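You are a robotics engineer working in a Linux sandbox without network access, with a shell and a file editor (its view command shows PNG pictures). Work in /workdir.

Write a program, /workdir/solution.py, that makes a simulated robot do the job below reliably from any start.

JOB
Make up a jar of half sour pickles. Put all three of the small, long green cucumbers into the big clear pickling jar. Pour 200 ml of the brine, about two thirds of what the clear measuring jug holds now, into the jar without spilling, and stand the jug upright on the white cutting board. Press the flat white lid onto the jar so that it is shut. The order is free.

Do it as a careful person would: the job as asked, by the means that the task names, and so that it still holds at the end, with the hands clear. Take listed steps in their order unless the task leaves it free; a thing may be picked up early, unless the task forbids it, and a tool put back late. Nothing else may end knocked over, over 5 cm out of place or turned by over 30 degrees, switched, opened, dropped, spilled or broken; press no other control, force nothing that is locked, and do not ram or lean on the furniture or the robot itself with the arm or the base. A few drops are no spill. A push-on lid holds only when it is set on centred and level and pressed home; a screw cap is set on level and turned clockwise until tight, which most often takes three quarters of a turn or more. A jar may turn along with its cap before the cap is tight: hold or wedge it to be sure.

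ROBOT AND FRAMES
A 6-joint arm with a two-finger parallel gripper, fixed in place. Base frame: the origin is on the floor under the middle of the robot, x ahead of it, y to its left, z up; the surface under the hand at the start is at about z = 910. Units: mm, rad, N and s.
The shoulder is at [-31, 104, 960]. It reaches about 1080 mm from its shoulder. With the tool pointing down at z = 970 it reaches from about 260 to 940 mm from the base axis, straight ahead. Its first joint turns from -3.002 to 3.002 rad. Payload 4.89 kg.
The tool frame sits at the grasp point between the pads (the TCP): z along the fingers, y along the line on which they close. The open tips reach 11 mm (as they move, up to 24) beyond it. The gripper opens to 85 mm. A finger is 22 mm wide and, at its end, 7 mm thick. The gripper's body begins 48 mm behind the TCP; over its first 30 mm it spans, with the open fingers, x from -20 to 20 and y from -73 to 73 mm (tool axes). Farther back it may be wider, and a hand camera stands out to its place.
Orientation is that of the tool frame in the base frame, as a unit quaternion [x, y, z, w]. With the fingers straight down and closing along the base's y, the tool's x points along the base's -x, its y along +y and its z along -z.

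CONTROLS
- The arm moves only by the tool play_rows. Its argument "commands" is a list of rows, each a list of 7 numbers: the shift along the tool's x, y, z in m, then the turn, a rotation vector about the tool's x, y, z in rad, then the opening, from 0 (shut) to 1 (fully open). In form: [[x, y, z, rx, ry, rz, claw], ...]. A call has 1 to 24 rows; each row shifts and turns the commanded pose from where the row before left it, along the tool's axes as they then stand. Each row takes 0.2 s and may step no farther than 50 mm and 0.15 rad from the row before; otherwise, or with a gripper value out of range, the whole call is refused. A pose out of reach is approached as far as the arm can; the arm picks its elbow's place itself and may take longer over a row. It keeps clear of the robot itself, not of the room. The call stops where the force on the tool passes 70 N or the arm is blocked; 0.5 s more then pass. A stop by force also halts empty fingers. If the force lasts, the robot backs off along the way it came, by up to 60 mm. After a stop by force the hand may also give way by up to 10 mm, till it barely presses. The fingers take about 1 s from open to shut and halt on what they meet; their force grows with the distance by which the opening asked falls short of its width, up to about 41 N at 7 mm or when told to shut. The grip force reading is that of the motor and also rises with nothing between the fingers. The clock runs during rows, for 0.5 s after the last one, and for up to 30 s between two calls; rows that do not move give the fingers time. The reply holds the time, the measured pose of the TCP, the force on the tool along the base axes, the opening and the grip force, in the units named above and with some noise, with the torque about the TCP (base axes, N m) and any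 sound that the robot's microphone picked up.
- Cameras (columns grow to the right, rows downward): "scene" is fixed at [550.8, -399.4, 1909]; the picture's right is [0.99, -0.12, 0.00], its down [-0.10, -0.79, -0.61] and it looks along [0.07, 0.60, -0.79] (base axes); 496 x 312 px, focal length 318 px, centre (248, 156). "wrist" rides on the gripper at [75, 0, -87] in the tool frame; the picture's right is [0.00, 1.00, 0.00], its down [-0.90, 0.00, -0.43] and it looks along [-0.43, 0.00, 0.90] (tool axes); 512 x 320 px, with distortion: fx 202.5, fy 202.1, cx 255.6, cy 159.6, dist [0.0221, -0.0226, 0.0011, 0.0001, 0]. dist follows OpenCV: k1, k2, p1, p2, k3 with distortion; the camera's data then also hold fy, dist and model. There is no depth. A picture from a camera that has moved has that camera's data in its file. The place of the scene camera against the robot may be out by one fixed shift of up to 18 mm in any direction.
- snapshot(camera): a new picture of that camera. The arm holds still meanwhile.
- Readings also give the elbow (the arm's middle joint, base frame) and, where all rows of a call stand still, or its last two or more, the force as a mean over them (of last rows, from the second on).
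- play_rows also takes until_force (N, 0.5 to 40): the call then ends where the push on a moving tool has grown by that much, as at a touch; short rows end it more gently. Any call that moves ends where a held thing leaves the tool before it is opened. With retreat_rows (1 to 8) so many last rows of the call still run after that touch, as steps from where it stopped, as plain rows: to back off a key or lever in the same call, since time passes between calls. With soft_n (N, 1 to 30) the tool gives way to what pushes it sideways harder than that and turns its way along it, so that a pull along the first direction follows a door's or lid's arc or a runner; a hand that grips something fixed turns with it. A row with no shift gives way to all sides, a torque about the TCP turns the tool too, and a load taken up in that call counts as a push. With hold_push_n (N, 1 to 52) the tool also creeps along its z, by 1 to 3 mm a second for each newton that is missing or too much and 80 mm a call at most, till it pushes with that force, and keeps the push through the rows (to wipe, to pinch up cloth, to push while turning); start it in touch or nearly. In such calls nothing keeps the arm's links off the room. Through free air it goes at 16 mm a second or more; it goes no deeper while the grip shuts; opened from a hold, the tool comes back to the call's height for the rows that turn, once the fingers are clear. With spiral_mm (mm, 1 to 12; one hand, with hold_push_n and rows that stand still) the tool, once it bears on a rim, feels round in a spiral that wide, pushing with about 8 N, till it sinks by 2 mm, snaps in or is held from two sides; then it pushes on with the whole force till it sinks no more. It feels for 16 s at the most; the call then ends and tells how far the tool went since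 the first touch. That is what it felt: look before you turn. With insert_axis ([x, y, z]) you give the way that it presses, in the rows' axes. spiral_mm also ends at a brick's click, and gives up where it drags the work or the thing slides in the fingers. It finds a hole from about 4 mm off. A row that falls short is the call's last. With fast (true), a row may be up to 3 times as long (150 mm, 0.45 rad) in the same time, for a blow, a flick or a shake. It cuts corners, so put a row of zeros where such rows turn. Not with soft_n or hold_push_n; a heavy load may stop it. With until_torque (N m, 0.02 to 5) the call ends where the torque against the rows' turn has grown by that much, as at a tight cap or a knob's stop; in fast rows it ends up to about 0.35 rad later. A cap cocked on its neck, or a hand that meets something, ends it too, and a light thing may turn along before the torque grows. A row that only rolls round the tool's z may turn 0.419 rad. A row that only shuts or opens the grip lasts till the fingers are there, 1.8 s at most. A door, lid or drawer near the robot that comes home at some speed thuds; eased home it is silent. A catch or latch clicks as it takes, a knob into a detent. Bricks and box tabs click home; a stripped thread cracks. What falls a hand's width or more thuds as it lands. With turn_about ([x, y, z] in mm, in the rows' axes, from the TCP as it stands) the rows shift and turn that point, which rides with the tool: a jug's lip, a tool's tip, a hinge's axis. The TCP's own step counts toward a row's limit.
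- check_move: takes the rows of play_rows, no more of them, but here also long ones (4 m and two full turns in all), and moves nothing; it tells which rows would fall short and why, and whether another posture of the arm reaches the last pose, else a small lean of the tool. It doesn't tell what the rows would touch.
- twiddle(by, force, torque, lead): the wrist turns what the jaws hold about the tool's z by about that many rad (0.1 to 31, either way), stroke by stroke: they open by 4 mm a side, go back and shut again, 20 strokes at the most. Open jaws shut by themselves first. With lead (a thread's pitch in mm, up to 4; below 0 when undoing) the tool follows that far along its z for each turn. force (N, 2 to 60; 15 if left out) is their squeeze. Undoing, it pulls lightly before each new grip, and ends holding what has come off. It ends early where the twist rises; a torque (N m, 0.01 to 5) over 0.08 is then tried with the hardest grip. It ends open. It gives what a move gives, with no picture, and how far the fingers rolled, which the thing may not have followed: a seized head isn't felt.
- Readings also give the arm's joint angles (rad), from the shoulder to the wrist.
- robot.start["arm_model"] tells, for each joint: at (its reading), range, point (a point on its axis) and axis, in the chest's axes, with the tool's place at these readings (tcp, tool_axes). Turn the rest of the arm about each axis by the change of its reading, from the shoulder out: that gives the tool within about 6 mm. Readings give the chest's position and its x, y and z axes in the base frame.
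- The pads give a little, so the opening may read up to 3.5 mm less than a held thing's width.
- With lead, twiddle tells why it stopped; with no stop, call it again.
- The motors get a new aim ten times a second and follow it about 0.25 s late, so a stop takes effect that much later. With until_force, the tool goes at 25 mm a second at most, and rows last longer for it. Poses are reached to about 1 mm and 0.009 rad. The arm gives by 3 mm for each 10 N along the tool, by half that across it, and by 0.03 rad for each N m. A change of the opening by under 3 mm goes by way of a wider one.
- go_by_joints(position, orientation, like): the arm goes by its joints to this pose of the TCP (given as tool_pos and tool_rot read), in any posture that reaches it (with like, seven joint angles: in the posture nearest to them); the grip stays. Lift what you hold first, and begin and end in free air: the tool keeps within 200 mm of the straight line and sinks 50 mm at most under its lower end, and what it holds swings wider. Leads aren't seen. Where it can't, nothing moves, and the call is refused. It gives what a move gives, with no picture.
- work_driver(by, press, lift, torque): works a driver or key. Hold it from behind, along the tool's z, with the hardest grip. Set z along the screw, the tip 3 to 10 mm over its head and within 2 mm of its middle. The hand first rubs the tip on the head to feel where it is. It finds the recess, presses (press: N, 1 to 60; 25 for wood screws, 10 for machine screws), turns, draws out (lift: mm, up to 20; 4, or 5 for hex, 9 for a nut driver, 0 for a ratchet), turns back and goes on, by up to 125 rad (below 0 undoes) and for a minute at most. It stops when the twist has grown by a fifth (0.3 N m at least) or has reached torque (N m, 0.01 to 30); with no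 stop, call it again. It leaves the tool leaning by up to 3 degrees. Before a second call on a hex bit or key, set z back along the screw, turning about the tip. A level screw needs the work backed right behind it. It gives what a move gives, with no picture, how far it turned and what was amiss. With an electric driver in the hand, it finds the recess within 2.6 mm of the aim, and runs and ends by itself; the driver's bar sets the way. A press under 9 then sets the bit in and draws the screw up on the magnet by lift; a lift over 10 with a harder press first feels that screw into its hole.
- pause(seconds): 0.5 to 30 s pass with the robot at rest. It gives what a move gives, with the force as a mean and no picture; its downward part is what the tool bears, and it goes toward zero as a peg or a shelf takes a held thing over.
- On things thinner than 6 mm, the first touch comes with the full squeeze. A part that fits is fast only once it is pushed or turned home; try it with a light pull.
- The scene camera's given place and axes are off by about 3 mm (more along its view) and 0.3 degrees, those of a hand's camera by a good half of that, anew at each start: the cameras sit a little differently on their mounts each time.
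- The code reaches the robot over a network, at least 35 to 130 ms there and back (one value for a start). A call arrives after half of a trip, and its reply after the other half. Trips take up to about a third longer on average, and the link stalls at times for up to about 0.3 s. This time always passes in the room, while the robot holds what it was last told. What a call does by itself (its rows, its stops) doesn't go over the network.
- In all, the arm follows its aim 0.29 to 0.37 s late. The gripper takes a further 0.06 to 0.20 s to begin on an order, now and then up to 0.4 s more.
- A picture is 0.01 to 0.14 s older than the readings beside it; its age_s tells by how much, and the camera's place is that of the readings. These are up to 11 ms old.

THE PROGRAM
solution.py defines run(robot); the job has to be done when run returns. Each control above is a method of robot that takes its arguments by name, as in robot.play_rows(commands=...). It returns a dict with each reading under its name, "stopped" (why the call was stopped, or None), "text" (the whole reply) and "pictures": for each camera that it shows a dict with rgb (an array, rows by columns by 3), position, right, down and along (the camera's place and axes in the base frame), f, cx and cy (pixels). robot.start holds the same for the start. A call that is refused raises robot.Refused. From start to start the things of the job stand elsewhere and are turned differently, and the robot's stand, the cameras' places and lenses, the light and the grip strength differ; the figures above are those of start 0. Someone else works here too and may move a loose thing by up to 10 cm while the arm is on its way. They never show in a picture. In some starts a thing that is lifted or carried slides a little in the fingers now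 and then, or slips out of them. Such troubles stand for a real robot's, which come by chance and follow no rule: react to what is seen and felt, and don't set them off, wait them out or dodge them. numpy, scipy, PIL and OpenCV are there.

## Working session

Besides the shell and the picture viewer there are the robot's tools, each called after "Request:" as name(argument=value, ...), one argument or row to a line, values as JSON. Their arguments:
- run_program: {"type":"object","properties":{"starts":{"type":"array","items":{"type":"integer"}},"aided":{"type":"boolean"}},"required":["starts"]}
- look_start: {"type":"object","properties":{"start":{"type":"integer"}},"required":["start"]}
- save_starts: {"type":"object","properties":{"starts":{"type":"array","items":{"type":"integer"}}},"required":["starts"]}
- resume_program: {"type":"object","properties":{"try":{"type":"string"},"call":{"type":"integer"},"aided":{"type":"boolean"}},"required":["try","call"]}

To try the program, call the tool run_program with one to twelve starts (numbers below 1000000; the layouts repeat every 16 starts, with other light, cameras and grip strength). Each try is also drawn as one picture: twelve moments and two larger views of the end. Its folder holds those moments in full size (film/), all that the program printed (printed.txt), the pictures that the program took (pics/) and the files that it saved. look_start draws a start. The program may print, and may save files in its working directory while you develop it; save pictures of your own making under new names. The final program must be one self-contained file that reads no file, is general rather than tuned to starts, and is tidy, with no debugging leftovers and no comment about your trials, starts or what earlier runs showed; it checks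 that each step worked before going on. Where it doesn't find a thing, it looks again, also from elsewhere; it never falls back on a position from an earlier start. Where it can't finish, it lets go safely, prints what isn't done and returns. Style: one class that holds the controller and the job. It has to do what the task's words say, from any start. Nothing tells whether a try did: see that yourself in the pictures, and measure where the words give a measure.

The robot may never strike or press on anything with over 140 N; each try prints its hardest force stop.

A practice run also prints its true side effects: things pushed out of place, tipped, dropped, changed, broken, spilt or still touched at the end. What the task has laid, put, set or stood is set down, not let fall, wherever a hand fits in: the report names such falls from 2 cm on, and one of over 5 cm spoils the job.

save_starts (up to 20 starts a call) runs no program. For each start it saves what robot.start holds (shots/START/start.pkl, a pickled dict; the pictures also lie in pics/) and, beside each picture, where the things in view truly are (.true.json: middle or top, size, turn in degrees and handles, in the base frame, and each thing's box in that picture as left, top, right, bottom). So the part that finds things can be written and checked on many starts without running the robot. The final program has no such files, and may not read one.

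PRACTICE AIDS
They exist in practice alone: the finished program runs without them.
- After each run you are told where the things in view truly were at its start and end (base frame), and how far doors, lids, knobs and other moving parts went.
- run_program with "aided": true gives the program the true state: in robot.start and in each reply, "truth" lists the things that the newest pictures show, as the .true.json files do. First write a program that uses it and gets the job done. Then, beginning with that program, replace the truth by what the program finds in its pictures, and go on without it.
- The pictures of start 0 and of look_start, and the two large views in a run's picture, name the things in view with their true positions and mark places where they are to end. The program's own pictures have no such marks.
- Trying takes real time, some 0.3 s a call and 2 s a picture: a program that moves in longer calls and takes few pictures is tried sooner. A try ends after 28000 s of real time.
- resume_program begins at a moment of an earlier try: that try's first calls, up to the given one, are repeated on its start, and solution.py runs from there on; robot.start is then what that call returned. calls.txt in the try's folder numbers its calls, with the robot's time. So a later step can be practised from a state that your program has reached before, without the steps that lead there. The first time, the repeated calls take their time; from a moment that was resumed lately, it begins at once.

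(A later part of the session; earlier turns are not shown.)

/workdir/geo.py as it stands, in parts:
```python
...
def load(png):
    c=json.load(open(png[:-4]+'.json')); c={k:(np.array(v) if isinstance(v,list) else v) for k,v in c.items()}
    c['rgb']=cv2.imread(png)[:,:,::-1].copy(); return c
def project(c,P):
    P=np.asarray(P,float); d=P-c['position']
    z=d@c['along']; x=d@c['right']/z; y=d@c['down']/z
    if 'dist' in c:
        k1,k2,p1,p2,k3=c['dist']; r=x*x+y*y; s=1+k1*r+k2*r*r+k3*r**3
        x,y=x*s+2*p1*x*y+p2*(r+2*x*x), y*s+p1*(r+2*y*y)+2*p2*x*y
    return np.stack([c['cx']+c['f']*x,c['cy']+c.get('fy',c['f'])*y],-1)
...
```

View /workdir/v/o.png

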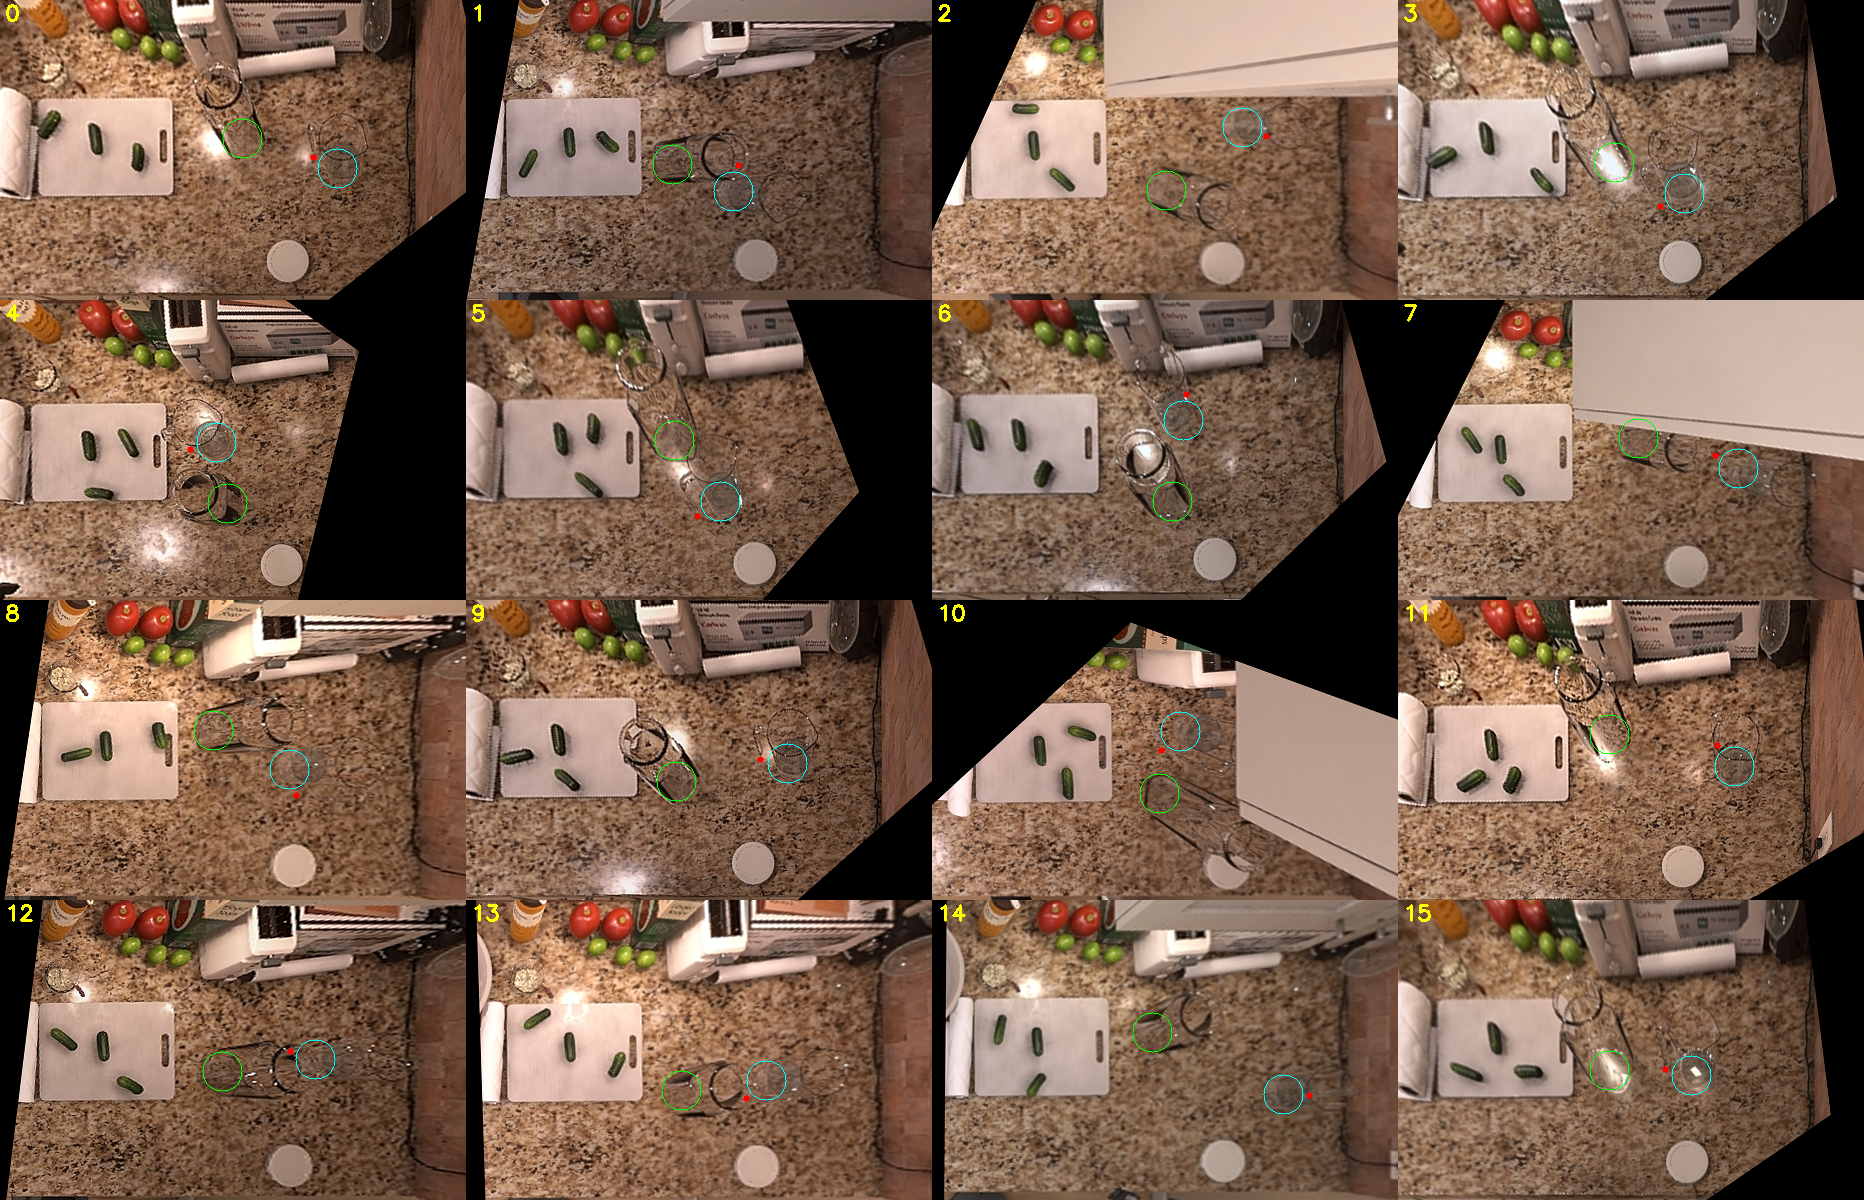

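```bash
cd /workdir; cat > xlib.py <<'EOF'
import numpy as np, cv2, json, pickle
from scipy.spatial.transform import Rotation as Rot
S=np.sqrt(.5)
U=np.array([S,-S,0]); V=np.array([S,S,0]); Z=np.array([0,0,1.])
def unit(v): v=np.asarray(v,float); return v/np.linalg.norm(v)
def frame(z,x):
    z=unit(z); x=unit(np.asarray(x,float)-z*np.dot(x,z)); return np.column_stack([x,np.cross(z,x),z])
def rot(ax,a): return Rot.from_rotvec(unit(ax)*a).as_matrix()
def hd(deg): return np.cos(np.radians(deg))*U+np.sin(np.radians(deg))*V
class X:
    def __init__(s,robot):
        s.r=robot; s.take(robot.start); s.g=min(1,s.last['grip_width']/85); s.n=0
        s.truth=robot.start.get('truth')
    def take(s,d):
        s.last=d; s.p=np.array(d['tool_pos'],float); s.R=Rot.from_quat(d['tool_rot']).as_matrix()
        if d.get('truth'): s.truth=d['truth']
        return d
    def show(s,tag=''):
        d=s.last; print(tag,'t',d['time'],'p',d['tool_pos'],'F',d['wrist_force'],'T',d['torque'],'w',d['grip_width'],d['finger_force'],'q',d['joint angles'],'stop',d['stopped'])
    def rows(s,path,g=None,step=45,ang=.14):
        if g is not None: s.g=g
        p,R=s.p,s.R; out=[]
        for P,Q in path:
            Q=R if Q is None else Q
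            rv=Rot.from_matrix(R.T@Q).as_rotvec()
            n=int(max(1,np.ceil(np.linalg.norm(P-p)/step),np.ceil(np.linalg.norm(rv)/ang)))
            d=(P-p)/n
            for k in range(n):
                out.append([*(R.T@d/1000),*(rv/n),s.g]); R=R@Rot.from_rotvec(rv/n).as_matrix()
            p=P
        return [[float(v) for v in r] for r in out]
    def go(s,P,Q=None,g=None,step=45,ang=.14,**kw):
        return s.play(s.rows([(np.asarray(P,float),Q)],g,step,ang),**kw)
    def play(s,rows,**kw):
        for i in range(0,len(rows),24):
            d=s.take(s.r.play_rows(commands=rows[i:i+24],**kw))
            if d['stopped']: print('STOP',d['stopped']); break
        return d
    def grip(s,g,n=1):
        s.g=g; return s.play([[0,0,0,0,0,0,g]]*n)
    def joints(s,P,Q,**kw):
        return s.take(s.r.go_by_joints(position=[float(v) for v in P],orientation=[float(v) for v in Rot.from_matrix(Q).as_quat()],**kw))
    def snap(s,cam='wrist'):
        d=s.take(s.r.snapshot(camera=cam)); return d['pictures'][cam]
    def thing(s,name):
        return [t for t in s.truth if name in t['name']]
    def look(s,target,view,dist,up=Z):
        """camera looks along view at target, camera on the 'up' side"""
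        a=unit(view); up=unit(up-a*np.dot(up,a))
        z=.903*a+.43*up; x=-.43*a+.903*up
        R=frame(z,x); return np.asarray(target)-a*dist-R@np.array([75,0,-87.]),R
EOF
cat > e1.py <<'EOF'
def run(robot):
    s=X(robot); print(robot.start.keys()); print(s.truth)
    b=np.array(s.thing('board')[0]['top']); jar=np.array(s.thing('jar')[0]['centre']); jug=np.array(s.thing('jug')[0]['centre'])
    lid=b+560*U-335*V; lid[2]=915
    def view(t,az,el,dist):
        a=hd(az)*np.cos(np.radians(el))-Z*np.sin(np.radians(el))
        P,R=s.look(t,a,dist,hd(az)*np.sin(np.radians(el))+Z*np.cos(np.radians(el)))
        s.go(P,R); s.show(f'{az} {el}'); print('  want',P.round(1)); s.snap()
    R0=frame(-Z,-V)
    s.go(lid+300*Z,R0); s.show(); print(s.last['text']); print(s.last.keys(),s.last['pictures'].keys()); s.snap()
    s.go(lid+150*Z,R0); s.show(); s.snap()
    s.go(lid+50*Z,R0); s.show(); s.snap()
    s.go(lid+400*Z,R0)
    s.go(jar+200*Z,R0); s.show(); s.snap()
    s.go(jar+200*Z-100*V,R0); s.show(); s.snap()
    s.go(jar+120*Z-150*V,R0); s.show(); s.snap()
    s.go(jug+250*Z-150*V,R0); s.show(); s.snap()
    s.go(jug+150*Z,R0); s.show(); s.snap()
    s.go(jug+120*Z-120*V,R0); s.show(); s.snap()
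    s.snap('scene')
    for k in (.5,2,10):
        s.take(robot.pause(seconds=k)); print(s.last['text'])
EOF
cat xlib.py e1.py > solution.py
```

```text
(no output)
```

Request:
run_program(
  starts=[0],
  aided=true,
)

```text
start 0: the program crashed; ended at 3 s after 2 calls; force stops 0; side effects: none; picture: runs/002_start0/film.png
truly, at the start (base frame, mm): pickling cucumber middle [475.0, 602.0, 935.0], turned -129.0 degrees; pickling jar middle [791.0, 315.0, 1005.0], turned 65.0 degrees; pickling cucumber middle [410.0, 728.0, 934.0], turned 11.0 degrees; pickling cucumber middle [526.0, 477.0, 934.0], turned 40.0 degrees; measuring jug middle [929.0, 50.0, 982.0], turned 109.0 degrees; cutting board top [466.0, 593.0, 920.0], turned -45.0 degrees
truly, at the end (base frame, mm): pickling cucumber middle [475.0, 602.0, 935.0], turned -129.0 degrees; pickling jar middle [791.0, 315.0, 1005.0], turned 65.0 degrees; pickling cucumber middle [410.0, 728.0, 934.0], turned 11.0 degrees; pickling cucumber middle [526.0, 477.0, 934.0], turned 40.0 degrees; measuring jug middle [929.0, 50.0, 982.0], turned 109.0 degrees; cutting board top [466.0, 593.0, 920.0], turned -45.0 degrees; jar lid middle [622.0, -42.0, 916.0], turned -45.0 degrees; blender plug middle [880.0, -300.0, 1060.0], turned -135.0 degrees
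cumber', 'centre': [475.0, 602.0, 935.0], 'size': [88.0, 31.0, 30.0], 'yaw': -129.0, 'tilt': 7, 'foot_top_z': [917.0, 952.0]}, {'name': 'pickling jar', 'centre': [791.0, 315.0, 1005.0], 'size': [125.0, 125.0, 190.0], 'yaw': 65.0, 'tilt': 0, 'foot_top_z': [910.0, 1100.0]}, {'name': 'pickling cucumber', 'centre': [410.0, 728.0, 934.0], 'size': [91.0, 29.0, 28.0], 'yaw': 11.0, 'tilt': 7, 'foot_top_z': [917.0, 950.0]}, {'name': 'pickling cucumber', 'centre': [526.0, 477.0, 934.0], 'size': [80.0, 32.0, 30.0], 'yaw': 40.0, 'tilt': 7, 'foot_top_z': [917.0, 952.0]}, {'name': 'measuring jug', 'centre': [929.0, 50.0, 982.0], 'size': [173.0, 120.0, 145.0], 'yaw': 109.0, 'tilt': 0, 'foot_top_z': [910.0, 1055.0], 'handles': [[903.0, 126.0, 990.0]]}, {'name': 'cutting board', 'top': [466.0, 593.0, 920.0], 'size': [340.0, 260.0], 'yaw': -45.0}]
 t 3.3 p [627.0, -39.3, 1214.4] F [0.9, 0.4, 0.5] T [-0.03, -0.06, -0.03] w 85.2 0.0 q [-0.309, 0.162, 0.0, 1.211, 1.37, 1.567, -1.091] stop None
time: 3.3
tool_pos: [627.0, -39.3, 1214.4]
tool_rot: [-0.381, 0.925, 0.002, 0.0]
wrist_force: [0.9, 0.4, 0.5]
torque: [-0.03, -0.06, -0.03]
grip_width: 85.2
finger_force: 0.0
joint angles: [-0.309, 0.162, 0.0, 1.211, 1.37, 1.567, -1.091]
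elbow: [124.5, -13.4, 1380.3]
joints allow a turn about the tool's z of: [4.014, -1.92]
chest position: [-0.0, 0.1, 960.0]
chest axes: [[1.0, -0.0001, 0.0001], [0.0001, 1.0, 0.0], [-0.0001, 0.0, 1.0]]
dict_keys(['stopped', 'text', 'time', 'tool_pos', 'tool_rot', 'wrist_force', 'torque', 'grip_width', 'finger_force', 'joint angles', 'elbow', "joints allow a turn about the tool's z of", 'chest position', 'chest axes', 'truth', 'pictures']) dict_keys([])
Traceback (most recent call last):
  File "solution.py", line 61, in run
    s.go(lid+300*Z,R0); s.show(); print(s.last['text']); print(s.last.keys(),s.last['pictures'].keys()); s.snap()
                                                                                                         ~~~~~~^^
  File "solution.py", line 44, in snap
    d=s.take(s.r.snapshot(camera=cam)); return d['pictures'][cam]
  File "solution.py", line 15, in take
    s.last=d; s.p=np.array(d['tool_pos'],float); s.R=Rot.from_quat(d['tool_rot']).as_matrix()
                           ~^^^^^^^^^^^^
KeyError: 'tool_pos'
```

```bash
cd /workdir; sed -i "s/d=s.take(s.r.snapshot(camera=cam)); return d\['pictures'\]\[cam\]/d=s.r.snapshot(camera=cam); s.truth=d.get('truth') or s.truth; s.snapd=d; return d['pictures'][cam]/" xlib.py
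sed -i "s/    s.snap('scene')/    s.snap('scene'); print(s.snapd['text'],s.snapd.keys(),s.truth)/" e1.py; cat xlib.py e1.py > solution.py
```

```text
(no output)
```

Request:
run_program(
  starts=[0],
  aided=true,
)

```text
start 0: the program ran to its end; ended at 36 s after 23 calls; force stops 0; side effects: none; picture: runs/003_start0/film.png
truly, at the start (base frame, mm): pickling cucumber middle [475.0, 602.0, 935.0], turned -129.0 degrees; pickling jar middle [791.0, 315.0, 1005.0], turned 65.0 degrees; pickling cucumber middle [410.0, 728.0, 934.0], turned 11.0 degrees; pickling cucumber middle [526.0, 477.0, 934.0], turned 40.0 degrees; measuring jug middle [929.0, 50.0, 982.0], turned 109.0 degrees; cutting board top [466.0, 593.0, 920.0], turned -45.0 degrees
truly, at the end (base frame, mm): pickling cucumber middle [475.0, 602.0, 935.0], turned -129.0 degrees; pickling jar middle [791.0, 315.0, 1005.0], turned 65.0 degrees; pickling cucumber middle [410.0, 728.0, 934.0], turned 11.0 degrees; pickling cucumber middle [526.0, 477.0, 934.0], turned 40.0 degrees; measuring jug middle [929.0, 50.0, 982.0], turned 109.0 degrees; cutting board top [466.0, 593.0, 920.0], turned -45.0 degrees; jar lid middle [622.0, -42.0, 916.0], turned -45.0 degrees; blender cord middle [1083.0, -94.0, 925.0]; bowl cupboard drawer middle [802.0, -11.0, 786.0], slid to 0.0 (shut 0.0, open 475.0); wine glass middle [1178.0, 163.0, 1032.0], turned -45.0 degrees
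truly, parts that move: bowl cupboard drawer slides from 0 (shut) to 475 (open) mm: 0 at the start, 0 to 0 on the way, 0 at the end; toaster lever slides from 0 (shut) to 48 (open) mm: -0 at the start, -0 to -0 on the way, -0 at the end; cancel button slides from 0 (shut) to 2 (open) mm: -0 at the start, -0 to -0 on the way, -0 at the end; browning dial turns from 0 (shut) to 250 (open) degrees: 0 at the start, 0 to 0 on the way, 0 at the end
'tilt': 0, 'foot_top_z': [910.0, 1100.0]}, {'name': 'pickling cucumber', 'centre': [410.0, 728.0, 934.0], 'size': [91.0, 29.0, 28.0], 'yaw': 11.0, 'tilt': 7, 'foot_top_z': [917.0, 950.0]}, {'name': 'pickling cucumber', 'centre': [526.0, 477.0, 934.0], 'size': [80.0, 32.0, 30.0], 'yaw': 40.0, 'tilt': 7, 'foot_top_z': [917.0, 952.0]}, {'name': 'measuring jug', 'centre': [929.0, 50.0, 982.0], 'size': [173.0, 120.0, 145.0], 'yaw': 109.0, 'tilt': 0, 'foot_top_z': [910.0, 1055.0], 'handles': [[903.0, 126.0, 990.0]]}, {'name': 'cutting board', 'top': [466.0, 593.0, 920.0], 'size': [340.0, 260.0], 'yaw': -45.0}, {'name': 'jar lid', 'centre': [622.0, -42.0, 916.0], 'size': [125.0, 125.0, 12.0], 'yaw': -45.0, 'tilt': 0, 'foot_top_z': [910.0, 922.0]}, {'name': 'blender cord', 'centre': [1083.0, -94.0, 925.0], 'corners': [[1338.0, 160.0, 925.0], [1334.0, 172.0, 927.0], [880.0, -301.0, 986.0], [880.0, -301.0, 986.0]], 'top_z': 1040.0}, {'name': 'bowl cupboard drawer', 'centre': [802.0, -11.0, 786.0], 'handles': [[629.0, -184.0, 803.0]], 'moves': 'slides', 'axis': [-0.71, -0.71, 0.0], 'now': 0.0, 'shut_open': [0.0, 475.0]}, {'name': 'wine glass', 'centre': [1178.0, 163.0, 1032.0], 'size': [81.0, 79.0, 245.0], 'yaw': -45.0, 'tilt': 0, 'foot_top_z': [910.0, 1155.0], 'handles': [[1178.0, 163.0, 979.0]]}]
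time: 23.3
tool_pos: [844.9, -36.0, 1103.2]
tool_rot: [-0.383, 0.924, -0.003, 0.0]
wrist_force: [-0.1, -0.7, -0.2]
mean force: [0.11, 0.1, -0.25]
torque: [-0.01, 0.03, 0.01]
grip_width: 85.2
finger_force: 0.0
joint angles: [-0.215, 0.747, 0.0, 0.635, 1.386, 1.578, -1.0]
elbow: [344.4, -56.6, 1268.4]
chest position: [0.1, 0.1, 960.0]
chest axes: [[1.0, 0.0, 0.0], [0.0, 1.0, 0.0], [0.0, 0.0, 1.0]]
time: 25.8
tool_pos: [844.9, -36.0, 1103.2]
tool_rot: [-0.383, 0.924, -0.003, 0.0]
wrist_force: [0.7, 0.0, 0.0]
mean force: [-0.05, 0.04, -0.03]
torque: [0.0, 0.02, 0.04]
grip_width: 85.2
finger_force: 0.0
joint angles: [-0.215, 0.747, 0.0, 0.635, 1.386, 1.578, -1.0]
elbow: [344.4, -56.6, 1268.4]
chest position: [0.1, 0.1, 960.0]
chest axes: [[1.0, 0.0, 0.0], [0.0, 1.0, 0.0], [0.0, 0.0, 1.0]]
time: 36.4
tool_pos: [844.9, -36.0, 1103.2]
tool_rot: [-0.383, 0.924, -0.003, 0.0]
wrist_force: [0.3, -0.5, 0.3]
mean force: [0.0, 0.04, -0.03]
torque: [0.0, 0.01, -0.08]
grip_width: 85.2
finger_force: 0.1
joint angles: [-0.215, 0.747, 0.0, 0.635, 1.386, 1.578, -1.0]
elbow: [344.4, -56.6, 1268.4]
chest position: [0.1, 0.1, 960.0]
chest axes: [[1.0, 0.0, 0.0], [0.0, 1.0, 0.0], [0.0, 0.0, 1.0]]
```

```bash
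cd /workdir; cat > sheet.py <<'EOF'
import sys,cv2,numpy as np,glob
def sheet(files,out,cols=3,scale=1.0):
    ims=[]
    for f in files:
        im=cv2.imread(f); im=cv2.resize(im,(int(512*scale),int(320*scale)),interpolation=cv2.INTER_CUBIC)
        cv2.putText(im,f.split('/')[-1][:9],(3,14),0,.5,(0,255,255),1); ims.append(im)
    while len(ims)%cols: ims.append(np.zeros_like(ims[0]))
    cv2.imwrite(out,np.vstack([np.hstack(ims[i:i+cols]) for i in range(0,len(ims),cols)]))
if __name__=='__main__':
    sheet(sys.argv[3:],'v/s.png',int(sys.argv[1]),float(sys.argv[2]))
EOF
ls runs/003_start0 runs/003_start0/pics; cut -c1-220 runs/003_start0/printed.txt | sed -n '14,26p'; cat runs/003_start0/calls.txt | cut -c1-150 | head -8; python3 sheet.py 3 1.25 $(ls runs/003_start0/pics/*wrist.png | tail -9)
```

```text
runs/003_start0:
calls.txt
film
film.png
pics
printed.txt
solution.py

runs/003_start0/pics:
000_scene.json
000_scene.png
000_wrist.json
000_wrist.png
002_wrist.json
002_wrist.png
005_wrist.json
005_wrist.png
007_wrist.json
007_wrist.png
011_wrist.json
011_wrist.png
013_wrist.json
013_wrist.png
015_wrist.json
015_wrist.png
018_wrist.json
018_wrist.png
020_wrist.json
020_wrist.png
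022_wrist.json
022_wrist.png
023_scene.json
023_scene.png
chest position: [0.1, 0.1, 960.0]
chest axes: [[1.0, 0.0, 0.0], [0.0, 1.0, 0.0], [0.0, 0.0, 1.0]]
dict_keys(['stopped', 'text', 'time', 'tool_pos', 'tool_rot', 'wrist_force', 'torque', 'grip_width', 'finger_force', 'joint angles', 'elbow', "joints allow a turn about the tool's z of", 'chest position', 'chest axes', '
 t 6.5 p [624.5, -41.2, 1065.6] F [-0.1, 0.1, -0.8] T [0.03, -0.02, 0.03] w 85.2 0.1 q [-0.312, 0.155, 0.0, 1.6, 1.752, 1.571, -1.096] stop None
 t 7.8 p [624.9, -39.8, 964.2] F [-0.5, -0.9, 0.8] T [0.0, -0.01, 0.01] w 85.2 0.1 q [-0.311, 0.227, 0.0, 1.787, 2.014, 1.569, -1.094] stop None
 t 13.0 p [770.3, 271.5, 1216.3] F [-0.1, 0.0, 0.3] T [0.01, -0.03, 0.0] w 85.2 0.0 q [0.188, 0.901, 0.0, 0.03, 0.934, 1.571, -0.597] stop None
 t 14.2 p [720.9, 242.9, 1206.5] F [-0.6, -0.2, -0.3] T [0.01, 0.02, 0.02] w 85.2 0.1 q [0.161, 0.543, 0.0, 0.703, 1.248, 1.569, -0.625] stop None
 t 15.5 p [687.1, 210.9, 1125.7] F [0.3, 0.4, -0.7] T [-0.01, 0.04, 0.0] w 85.2 0.1 q [0.12, 0.375, 0.0, 1.166, 1.541, 1.569, -0.665] stop None
 t 18.8 p [812.4, -43.6, 1224.1] F [-0.2, -0.3, -0.2] T [0.01, 0.05, -0.02] w 85.2 0.0 q [-0.237, 0.883, 0.0, 0.042, 0.925, 1.569, -1.021] stop None
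 t 20.6 p [825.2, -33.2, 1211.3] F [-0.1, -0.5, -0.5] T [-0.03, -0.02, 0.01] w 85.2 0.0 q [-0.22, 0.902, 0.0, 0.044, 0.956, 1.569, -1.005] stop None
 t 22.1 p [844.8, -35.9, 1103.1] F [-0.3, 0.2, -0.2] T [-0.05, 0.01, 0.01] w 85.2 0.0 q [-0.215, 0.749, 0.0, 0.634, 1.382, 1.578, -1.0] stop None
taken dict_keys(['stopped', 'text', 'taken', 'truth', 'pictures']) [{'name': 'pickling cucumber', 'centre': [475.0, 602.0, 935.0], 'size': [88.0, 31.0, 30.0], 'yaw': -129.0, 'tilt': 7, 'foot_top_z': [917.0, 952.0]}, {'na
time: 23.3
1 4.1 s play_rows
2 4.2 s snapshot
3 6.5 s play_rows
4 6.5 s snapshot
5 7.8 s play_rows
6 7.8 s snapshot
7 10.2 s play_rows
8 13.0 s play_rows
```

View /workdir/v/s.png

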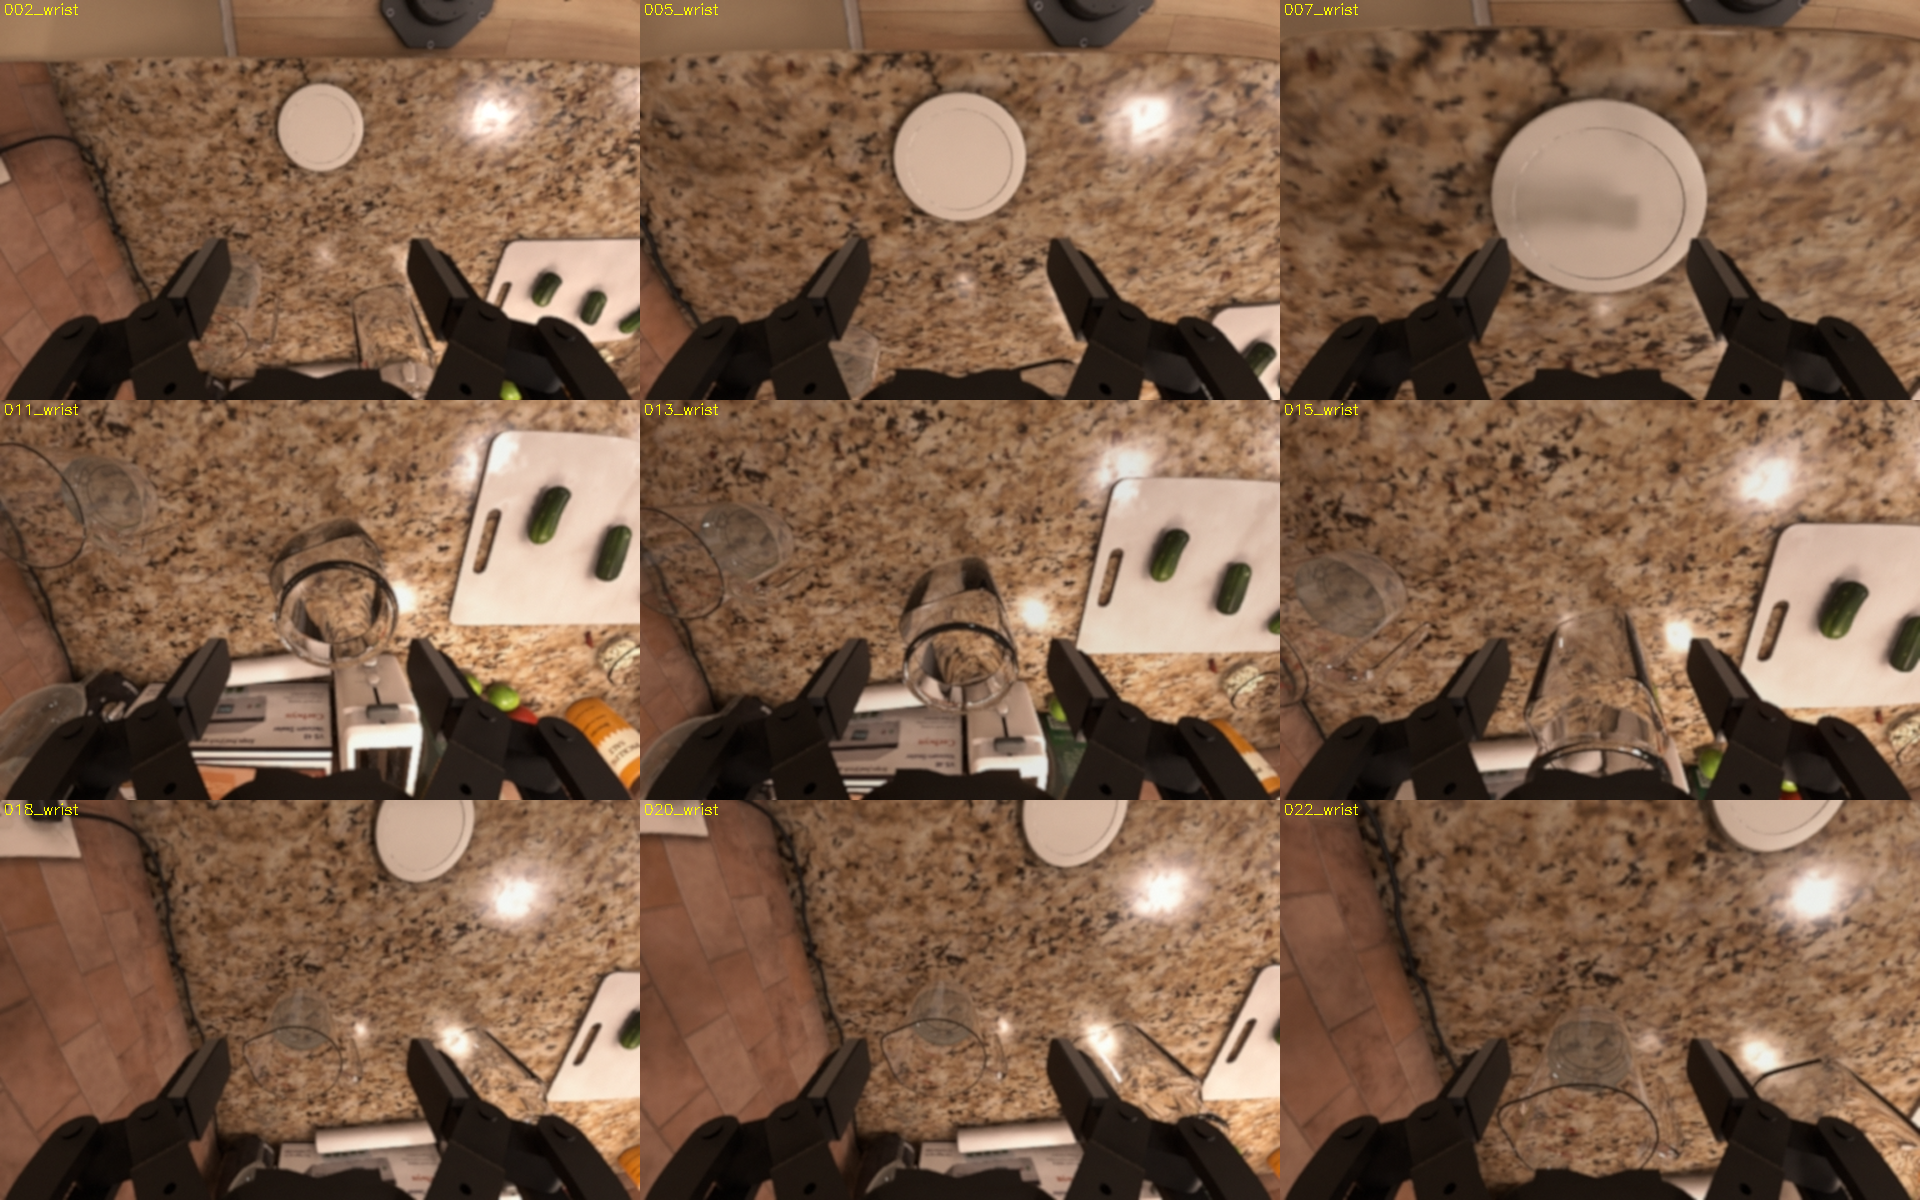

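```bash
cd /workdir; cat >> xlib.py <<'EOF'
LIM=np.array([[-2.967,2.967],[-1.658,1.954],[0.035,2.862],[-1.151,4.764],[-2.967,2.967],[-3.054,3.054]])
def ik(P,R,sign=1):
    """returns q(6) or None; points"""
    W=P-R[:,2]*242.1-np.array([60,0,960.])
    r=np.hypot(W[0],W[1])
    if r<140: return None
    q1=np.arctan2(W[1],W[0])-np.arcsin(134/r)
    e=np.array([np.cos(q1),np.sin(q1),0]); n=np.array([-e[1],e[0],0])
    z=R[:,2]; q6=sign*np.arccos(np.clip(z@n,-1,1))
    w=(z-n*(z@n))/np.sin(q6)
    phi=np.arctan2(-w@e,-w[2]); d5=e*np.cos(phi)-Z*np.sin(phi)
    A=W-100*d5; a,b=A@e,A[2]
    c=(a*a+b*b-425**2-392**2)/(2*425*392)
    if abs(c)>1: return None
    q4=np.arccos(c); q2=np.arctan2(a,b)-np.arctan2(392*np.sin(q4),425+392*c)
    q5=(q2+q4-phi+1.33)%(2*np.pi)-1.33
    q7=np.arctan2(R[:,1]@d5,-R[:,0]@d5)
    return np.array([q1,q2,q4,q5,q6,q7])
EOF
python3 -c "
from xlib import *
print(ik(np.array([219.9, 319.6, 1310.9]),Rot.from_quat([0,1,0,0]).as_matrix()))
print(ik(np.array([844.9, -36.0, 1103.2]),Rot.from_quat([-0.383, 0.924, -0.003, 0.0]).as_matrix()))
"
cat > e2.py <<'EOF'
def run(robot):
    s=X(robot)
    b=np.array(s.thing('board')[0]['top']); jar=np.array(s.thing('jar')[0]['centre']); jug=np.array(s.thing('jug')[0]['centre'])
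    lid=b+560*U-335*V; lid[2]=915
    def view(t,az,el,dist):
        a=hd(az)*np.cos(np.radians(el))-Z*np.sin(np.radians(el))
        P,R=s.look(t,a,dist,hd(az)*np.sin(np.radians(el))+Z*np.cos(np.radians(el)))
        print('  want',P.round(1),ik(P,R))
        s.go(P,R); s.show(f'{az} {el}');  s.snap()
    s.joints(np.array([550,0,1250.]),frame(-Z,V)); s.show()
    view(jug+20*Z,90,60,260)
    view(jug+20*Z,90,35,220)
    view(jug+10*Z,90,22,210)
    view(jug+10*Z,120,25,210)
    view(jug+10*Z,120,45,230)
    view(jug+10*Z,70,45,230)
    view(jug+40*Z,70,75,230)
    s.go(s.p+100*Z-100*V)
    view(jar+70*Z,90,70,250)
    view(jar+60*Z,90,40,230)
    view(jar+50*Z,90,20,230)
    s.go(s.p+100*Z)
    view(lid,70,60,300)
    view(lid,70,30,230)
    view(lid,70,12,230)
EOF
cat xlib.py e2.py > solution.py
```

```text
[ 0.72254135 -0.27382433  1.35650322  1.08267888  1.57079633  0.72254135]
[-0.21567566  0.74586198  0.63816465  1.38745628  1.57571778 -1.00157489]
```

Request:
run_program(
  starts=[3],
  aided=true,
)

```text
start 3: the program ran to its end; ended at 29 s after 29 calls; force stops 0; side effects: none; picture: runs/004_start3/film.png
truly, at the start (base frame, mm): pickling cucumber middle [546.0, 672.0, 935.0], turned -129.0 degrees; pickling jar middle [756.0, 390.0, 1005.0], turned 144.0 degrees; pickling cucumber middle [415.0, 727.0, 934.0], turned -15.0 degrees; pickling cucumber middle [573.0, 472.0, 934.0], turned -95.0 degrees; measuring jug middle [839.0, 177.0, 982.0], turned 165.0 degrees; cutting board top [536.0, 664.0, 920.0], turned -45.0 degrees
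truly, at the end (base frame, mm): pickling cucumber middle [546.0, 672.0, 935.0], turned -129.0 degrees; pickling jar middle [776.0, 471.0, 1005.0], turned 145.0 degrees; pickling cucumber middle [415.0, 727.0, 934.0], turned -15.0 degrees; pickling cucumber middle [573.0, 472.0, 934.0], turned -95.0 degrees; measuring jug middle [839.0, 177.0, 982.0], turned 165.0 degrees; cutting board top [536.0, 664.0, 920.0], turned -45.0 degrees; jar lid middle [693.0, 29.0, 916.0], turned -45.0 degrees; bowl cupboard drawer middle [873.0, 60.0, 786.0], slid to 0.0 (shut 0.0, open 475.0); blender plug middle [951.0, -229.0, 1060.0], turned -135.0 degrees
truly, parts that move: bowl cupboard drawer slides from 0 (shut) to 475 (open) mm: 0 at the start, 0 to 0 on the way, 0 at the end; cancel button slides from 0 (shut) to 2 (open) mm: -0 at the start, -0 to -0 on the way, -0 at the end; browning dial turns from 0 (shut) to 250 (open) degrees: 0 at the start, 0 to 0 on the way, 0 at the end; toaster lever slides from 0 (shut) to 48 (open) mm: -0 at the start, -0 to -0 on the way, -0 at the end
-0.4] T [-0.04, 0.03, 0.03] w 85.4 0.1 q [-0.419, 0.925, 0.0, 1.529, 3.896, 0.129, 3.012] stop stopped in row 4: the arm was blocked (forearm on something outside); the commanded pose is now the measured one
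  want [ 811.6   74.9 1054.9] [-0.39757854  0.58891891  1.35239814  1.5768812   0.36603507  1.18294972]
120 45 t 11.5 p [811.9, 76.3, 1053.6] F [0.2, 0.3, -0.8] T [0.01, 0.01, -0.01] w 85.4 0.0 q [-0.396, 0.59, 0.0, 1.356, 1.585, 0.363, 1.185] stop None
  want [ 743.2  132.3 1054.9] [-0.20909534  0.41457531  2.04604007  3.61339902  0.96804864  2.89490602]
70 45 t 13.8 p [742.6, 131.9, 1055.4] F [-0.4, -0.1, 0.1] T [-0.01, 0.0, 0.01] w 85.4 0.0 q [-0.209, 0.41, 0.0, 2.047, 3.606, 0.969, 2.89] stop None
  want [ 784.5  151.6 1129.3] [-0.08447451  0.28018335  1.58678938  2.50396924  1.24199338  2.7300784 ]
70 75 t 15.4 p [784.5, 151.0, 1129.0] F [0.1, 0.1, -0.9] T [-0.01, -0.02, 0.04] w 85.4 0.0 q [-0.084, 0.281, 0.0, 1.588, 2.508, 1.244, 2.726] stop None
  want [ 702.2  336.2 1195.4] [0.15005633 0.19922967 1.5632055  2.44805162 1.1340271  2.6643299 ]
90 70 t 18.9 p [701.0, 335.8, 1195.1] F [-0.2, 0.4, 0.2] T [0.0, -0.02, 0.03] w 85.4 0.1 q [0.15, 0.195, 0.0, 1.569, 2.454, 1.134, 2.669] stop None
  want [ 677.7  311.7 1118.4] [0.02631519 0.34284178 2.00642879 3.57679272 0.8416631  2.90782135]
90 40 t 20.5 p [676.7, 311.0, 1118.2] F [-0.9, 0.0, -0.5] T [-0.01, -0.02, -0.02] w 85.4 0.2 q [0.024, 0.339, 0.0, 2.009, 3.567, 0.84, 2.902] stop None
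  want [ 669.5  303.5 1067.3] [-2.16752245e-03  6.79324617e-01  1.97026421e+00  4.35511826e+00
  7.87782675e-01 -3.04625995e+00]
90 20 t 21.9 p [671.3, 305.4, 1084.3] F [0.2, -1.0, -0.1] T [0.0, -0.01, 0.02] w 85.4 0.0 q [0.0, 0.541, 0.0, 2.019, 4.061, 0.782, 3.061] stop None
  want [ 585.6  -19.9 1063.7] [-0.67466074 -0.15282072  2.36101567  2.78091152  0.74038721  2.28876363]
70 60 t 25.7 p [583.7, -20.6, 1060.6] F [0.4, 0.4, -0.7] T [0.01, 0.07, 0.0] w 85.4 0.0 q [-0.682, -0.152, 0.0, 2.372, 2.793, 0.733, 2.285] stop None
  want [587.8 -18.9 948.4] [-0.78847869  0.78148018  2.4073383   4.52977732  0.35457434  2.92559795]
70 30 t 27.6 p [589.9, -19.3, 947.4] F [1.2, 0.1, -0.1] T [-0.02, -0.01, 0.01] w 85.4 0.1 q [-0.782, 0.782, 0.0, 2.405, 4.524, 0.367, 2.927] stop None
  want [583.7 -20.8 910.1] [-0.78420649  1.07121948  2.09889563 -0.93310562  0.41905967 -2.57418834]
70 12 t 28.6 p [588.4, -19.9, 940.2] F [-0.4, -0.1, 0.0] T [0.02, 0.0, -0.03] w 85.4 0.2 q [-0.792, 0.855, 0.0, 2.349, 4.688, 0.34, 3.051] stop None
```

```bash
cd /workdir; cut -c1-250 runs/004_start3/printed.txt | head -12; python3 sheet.py 3 1.25 $(ls runs/004_start3/pics/*wrist.png | tail -n +2 | head -12)
```

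```text
 t 3.0 p [550.6, -0.3, 1250.0] F [0.1, 0.6, 0.0] T [0.0, 0.0, 0.03] w 85.4 0.1 q [-0.278, -0.01, 0.0, 1.304, 1.292, 1.569, 2.08] stop None
  want [ 767.7  105.7 1116.1] [-0.30053413  0.27750975  1.74609853  2.61889094  0.75420621  2.3195255 ]
90 60 t 5.1 p [767.4, 105.7, 1116.5] F [0.6, 0.6, -0.4] T [-0.01, 0.03, -0.01] w 85.4 0.0 q [-0.298, 0.274, 0.0, 1.745, 2.618, 0.764, 2.318] stop None
  want [ 763.5  101.5 1039.8] [-0.37667058  0.63014378  1.87634805  3.67736385  0.43954472  2.7762419 ]
90 35 t 6.7 p [762.6, 102.5, 1039.7] F [0.3, 0.2, 0.5] T [-0.01, 0.01, 0.01] w 85.4 0.0 q [-0.375, 0.632, 0.0, 1.878, 3.688, 0.438, 2.791] stop None
  want [ 765.9  103.9 1001.1] [-0.37561414  0.90431635  1.6921089   4.3179737   0.41396843 -3.00340553]
90 22 t 7.9 p [765.7, 102.6, 1010.5] F [-0.5, 0.2, 1.0] T [0.03, 0.01, -0.03] w 85.4 0.2 q [-0.379, 0.815, 0.0, 1.773, 4.082, 0.403, 3.053] stop None
  want [ 812.4   77.8 1006.5] [-0.4131476   0.88293897  1.01367001  0.27222591  0.15156246 -0.0529736 ]
STOP stopped in row 4: the arm was blocked (forearm on something outside); the commanded pose is now the measured one
120 25 t 9.5 p [788.4, 84.0, 1009.2] F [2.2, 3.1, -0.4] T [-0.04, 0.03, 0.03] w 85.4 0.1 q [-0.419, 0.925, 0.0, 1.529, 3.896, 0.129, 3.012] stop stopped in row 4: the arm was blocked (forearm on something outside); the commanded pose is now the measu
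  want [ 811.6   74.9 1054.9] [-0.39757854  0.58891891  1.35239814  1.5768812   0.36603507  1.18294972]
120 45 t 11.5 p [811.9, 76.3, 1053.6] F [0.2, 0.3, -0.8] T [0.01, 0.01, -0.01] w 85.4 0.0 q [-0.396, 0.59, 0.0, 1.356, 1.585, 0.363, 1.185] stop None
```

View /workdir/v/s.png

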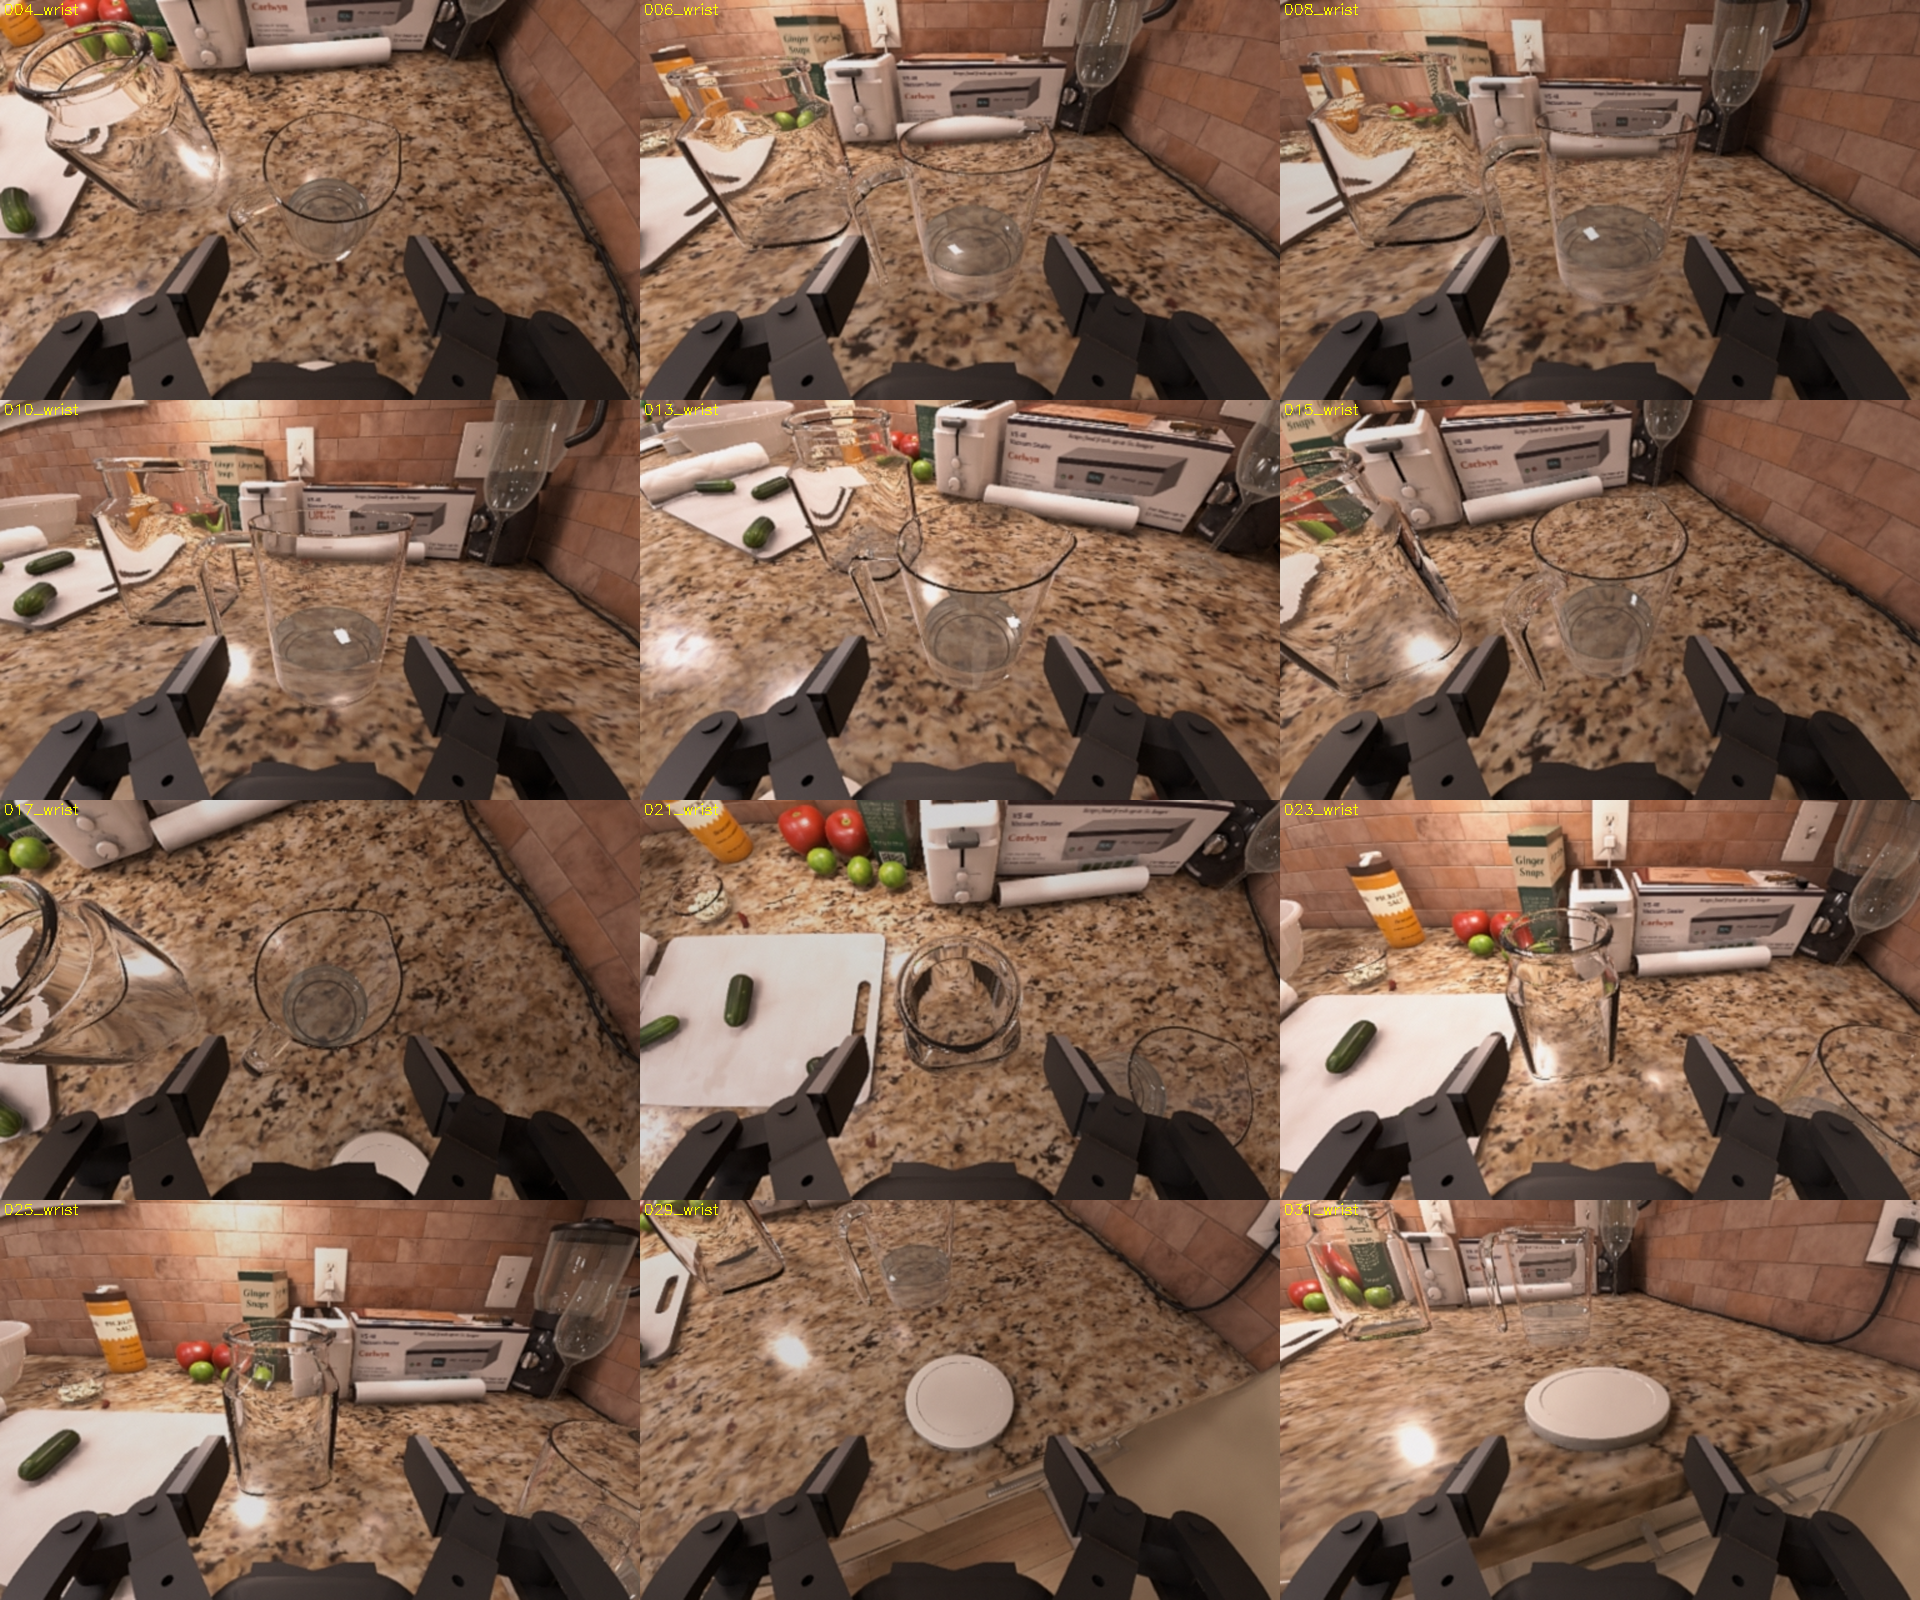

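```bash
cd /workdir; cat >> geo.py <<'EOF'
def plane(c,O,A,B,a0,a1,b0,b1,res,grid=10):
    a,b=np.meshgrid(np.arange(a0,a1,res),np.arange(b1,b0,-res))
    m=project(c,O+a[...,None]*A+b[...,None]*B).astype(np.float32)
    o=cv2.remap(c['rgb'],m[...,0],m[...,1],cv2.INTER_CUBIC)
    if grid:
        for x in np.arange(np.ceil(a0/grid)*grid,a1,grid):
            for y in np.arange(np.ceil(b0/grid)*grid,b1,grid):
                cv2.circle(o,(int(round((x-a0)/res)),int(round((b1-y)/res))),2 if x%50==0 and y%50==0 else 1,(0,255,255) if x or y else (255,0,0),-1)
    return o
def save(name,rows):
    cv2.imwrite(name,np.vstack([np.hstack(r) for r in rows])[:,:,::-1])
EOF
python3 -c "
from geo import *
d='runs/004_start3/pics/'
O=np.array([839,177,910.]); h=np.array([np.cos(np.radians(165)),np.sin(np.radians(165)),0]); n=np.cross(Z,h)
L=lambda k:load(d+k+'_wrist.png')
save('v/s.png',[[plane(L(k),O,-h,Z,-120,90,-10,170,.35) for k in ('008','010','013')],[plane(L(k),O+145*Z,-h,-n,-120,90,-90,90,.35) for k in ('004','017')]+[plane(L('021'),np.array([776,471,1100.]),U,V,-120,90,-90,90,.35)]])
"
```

```text
(no output)
```

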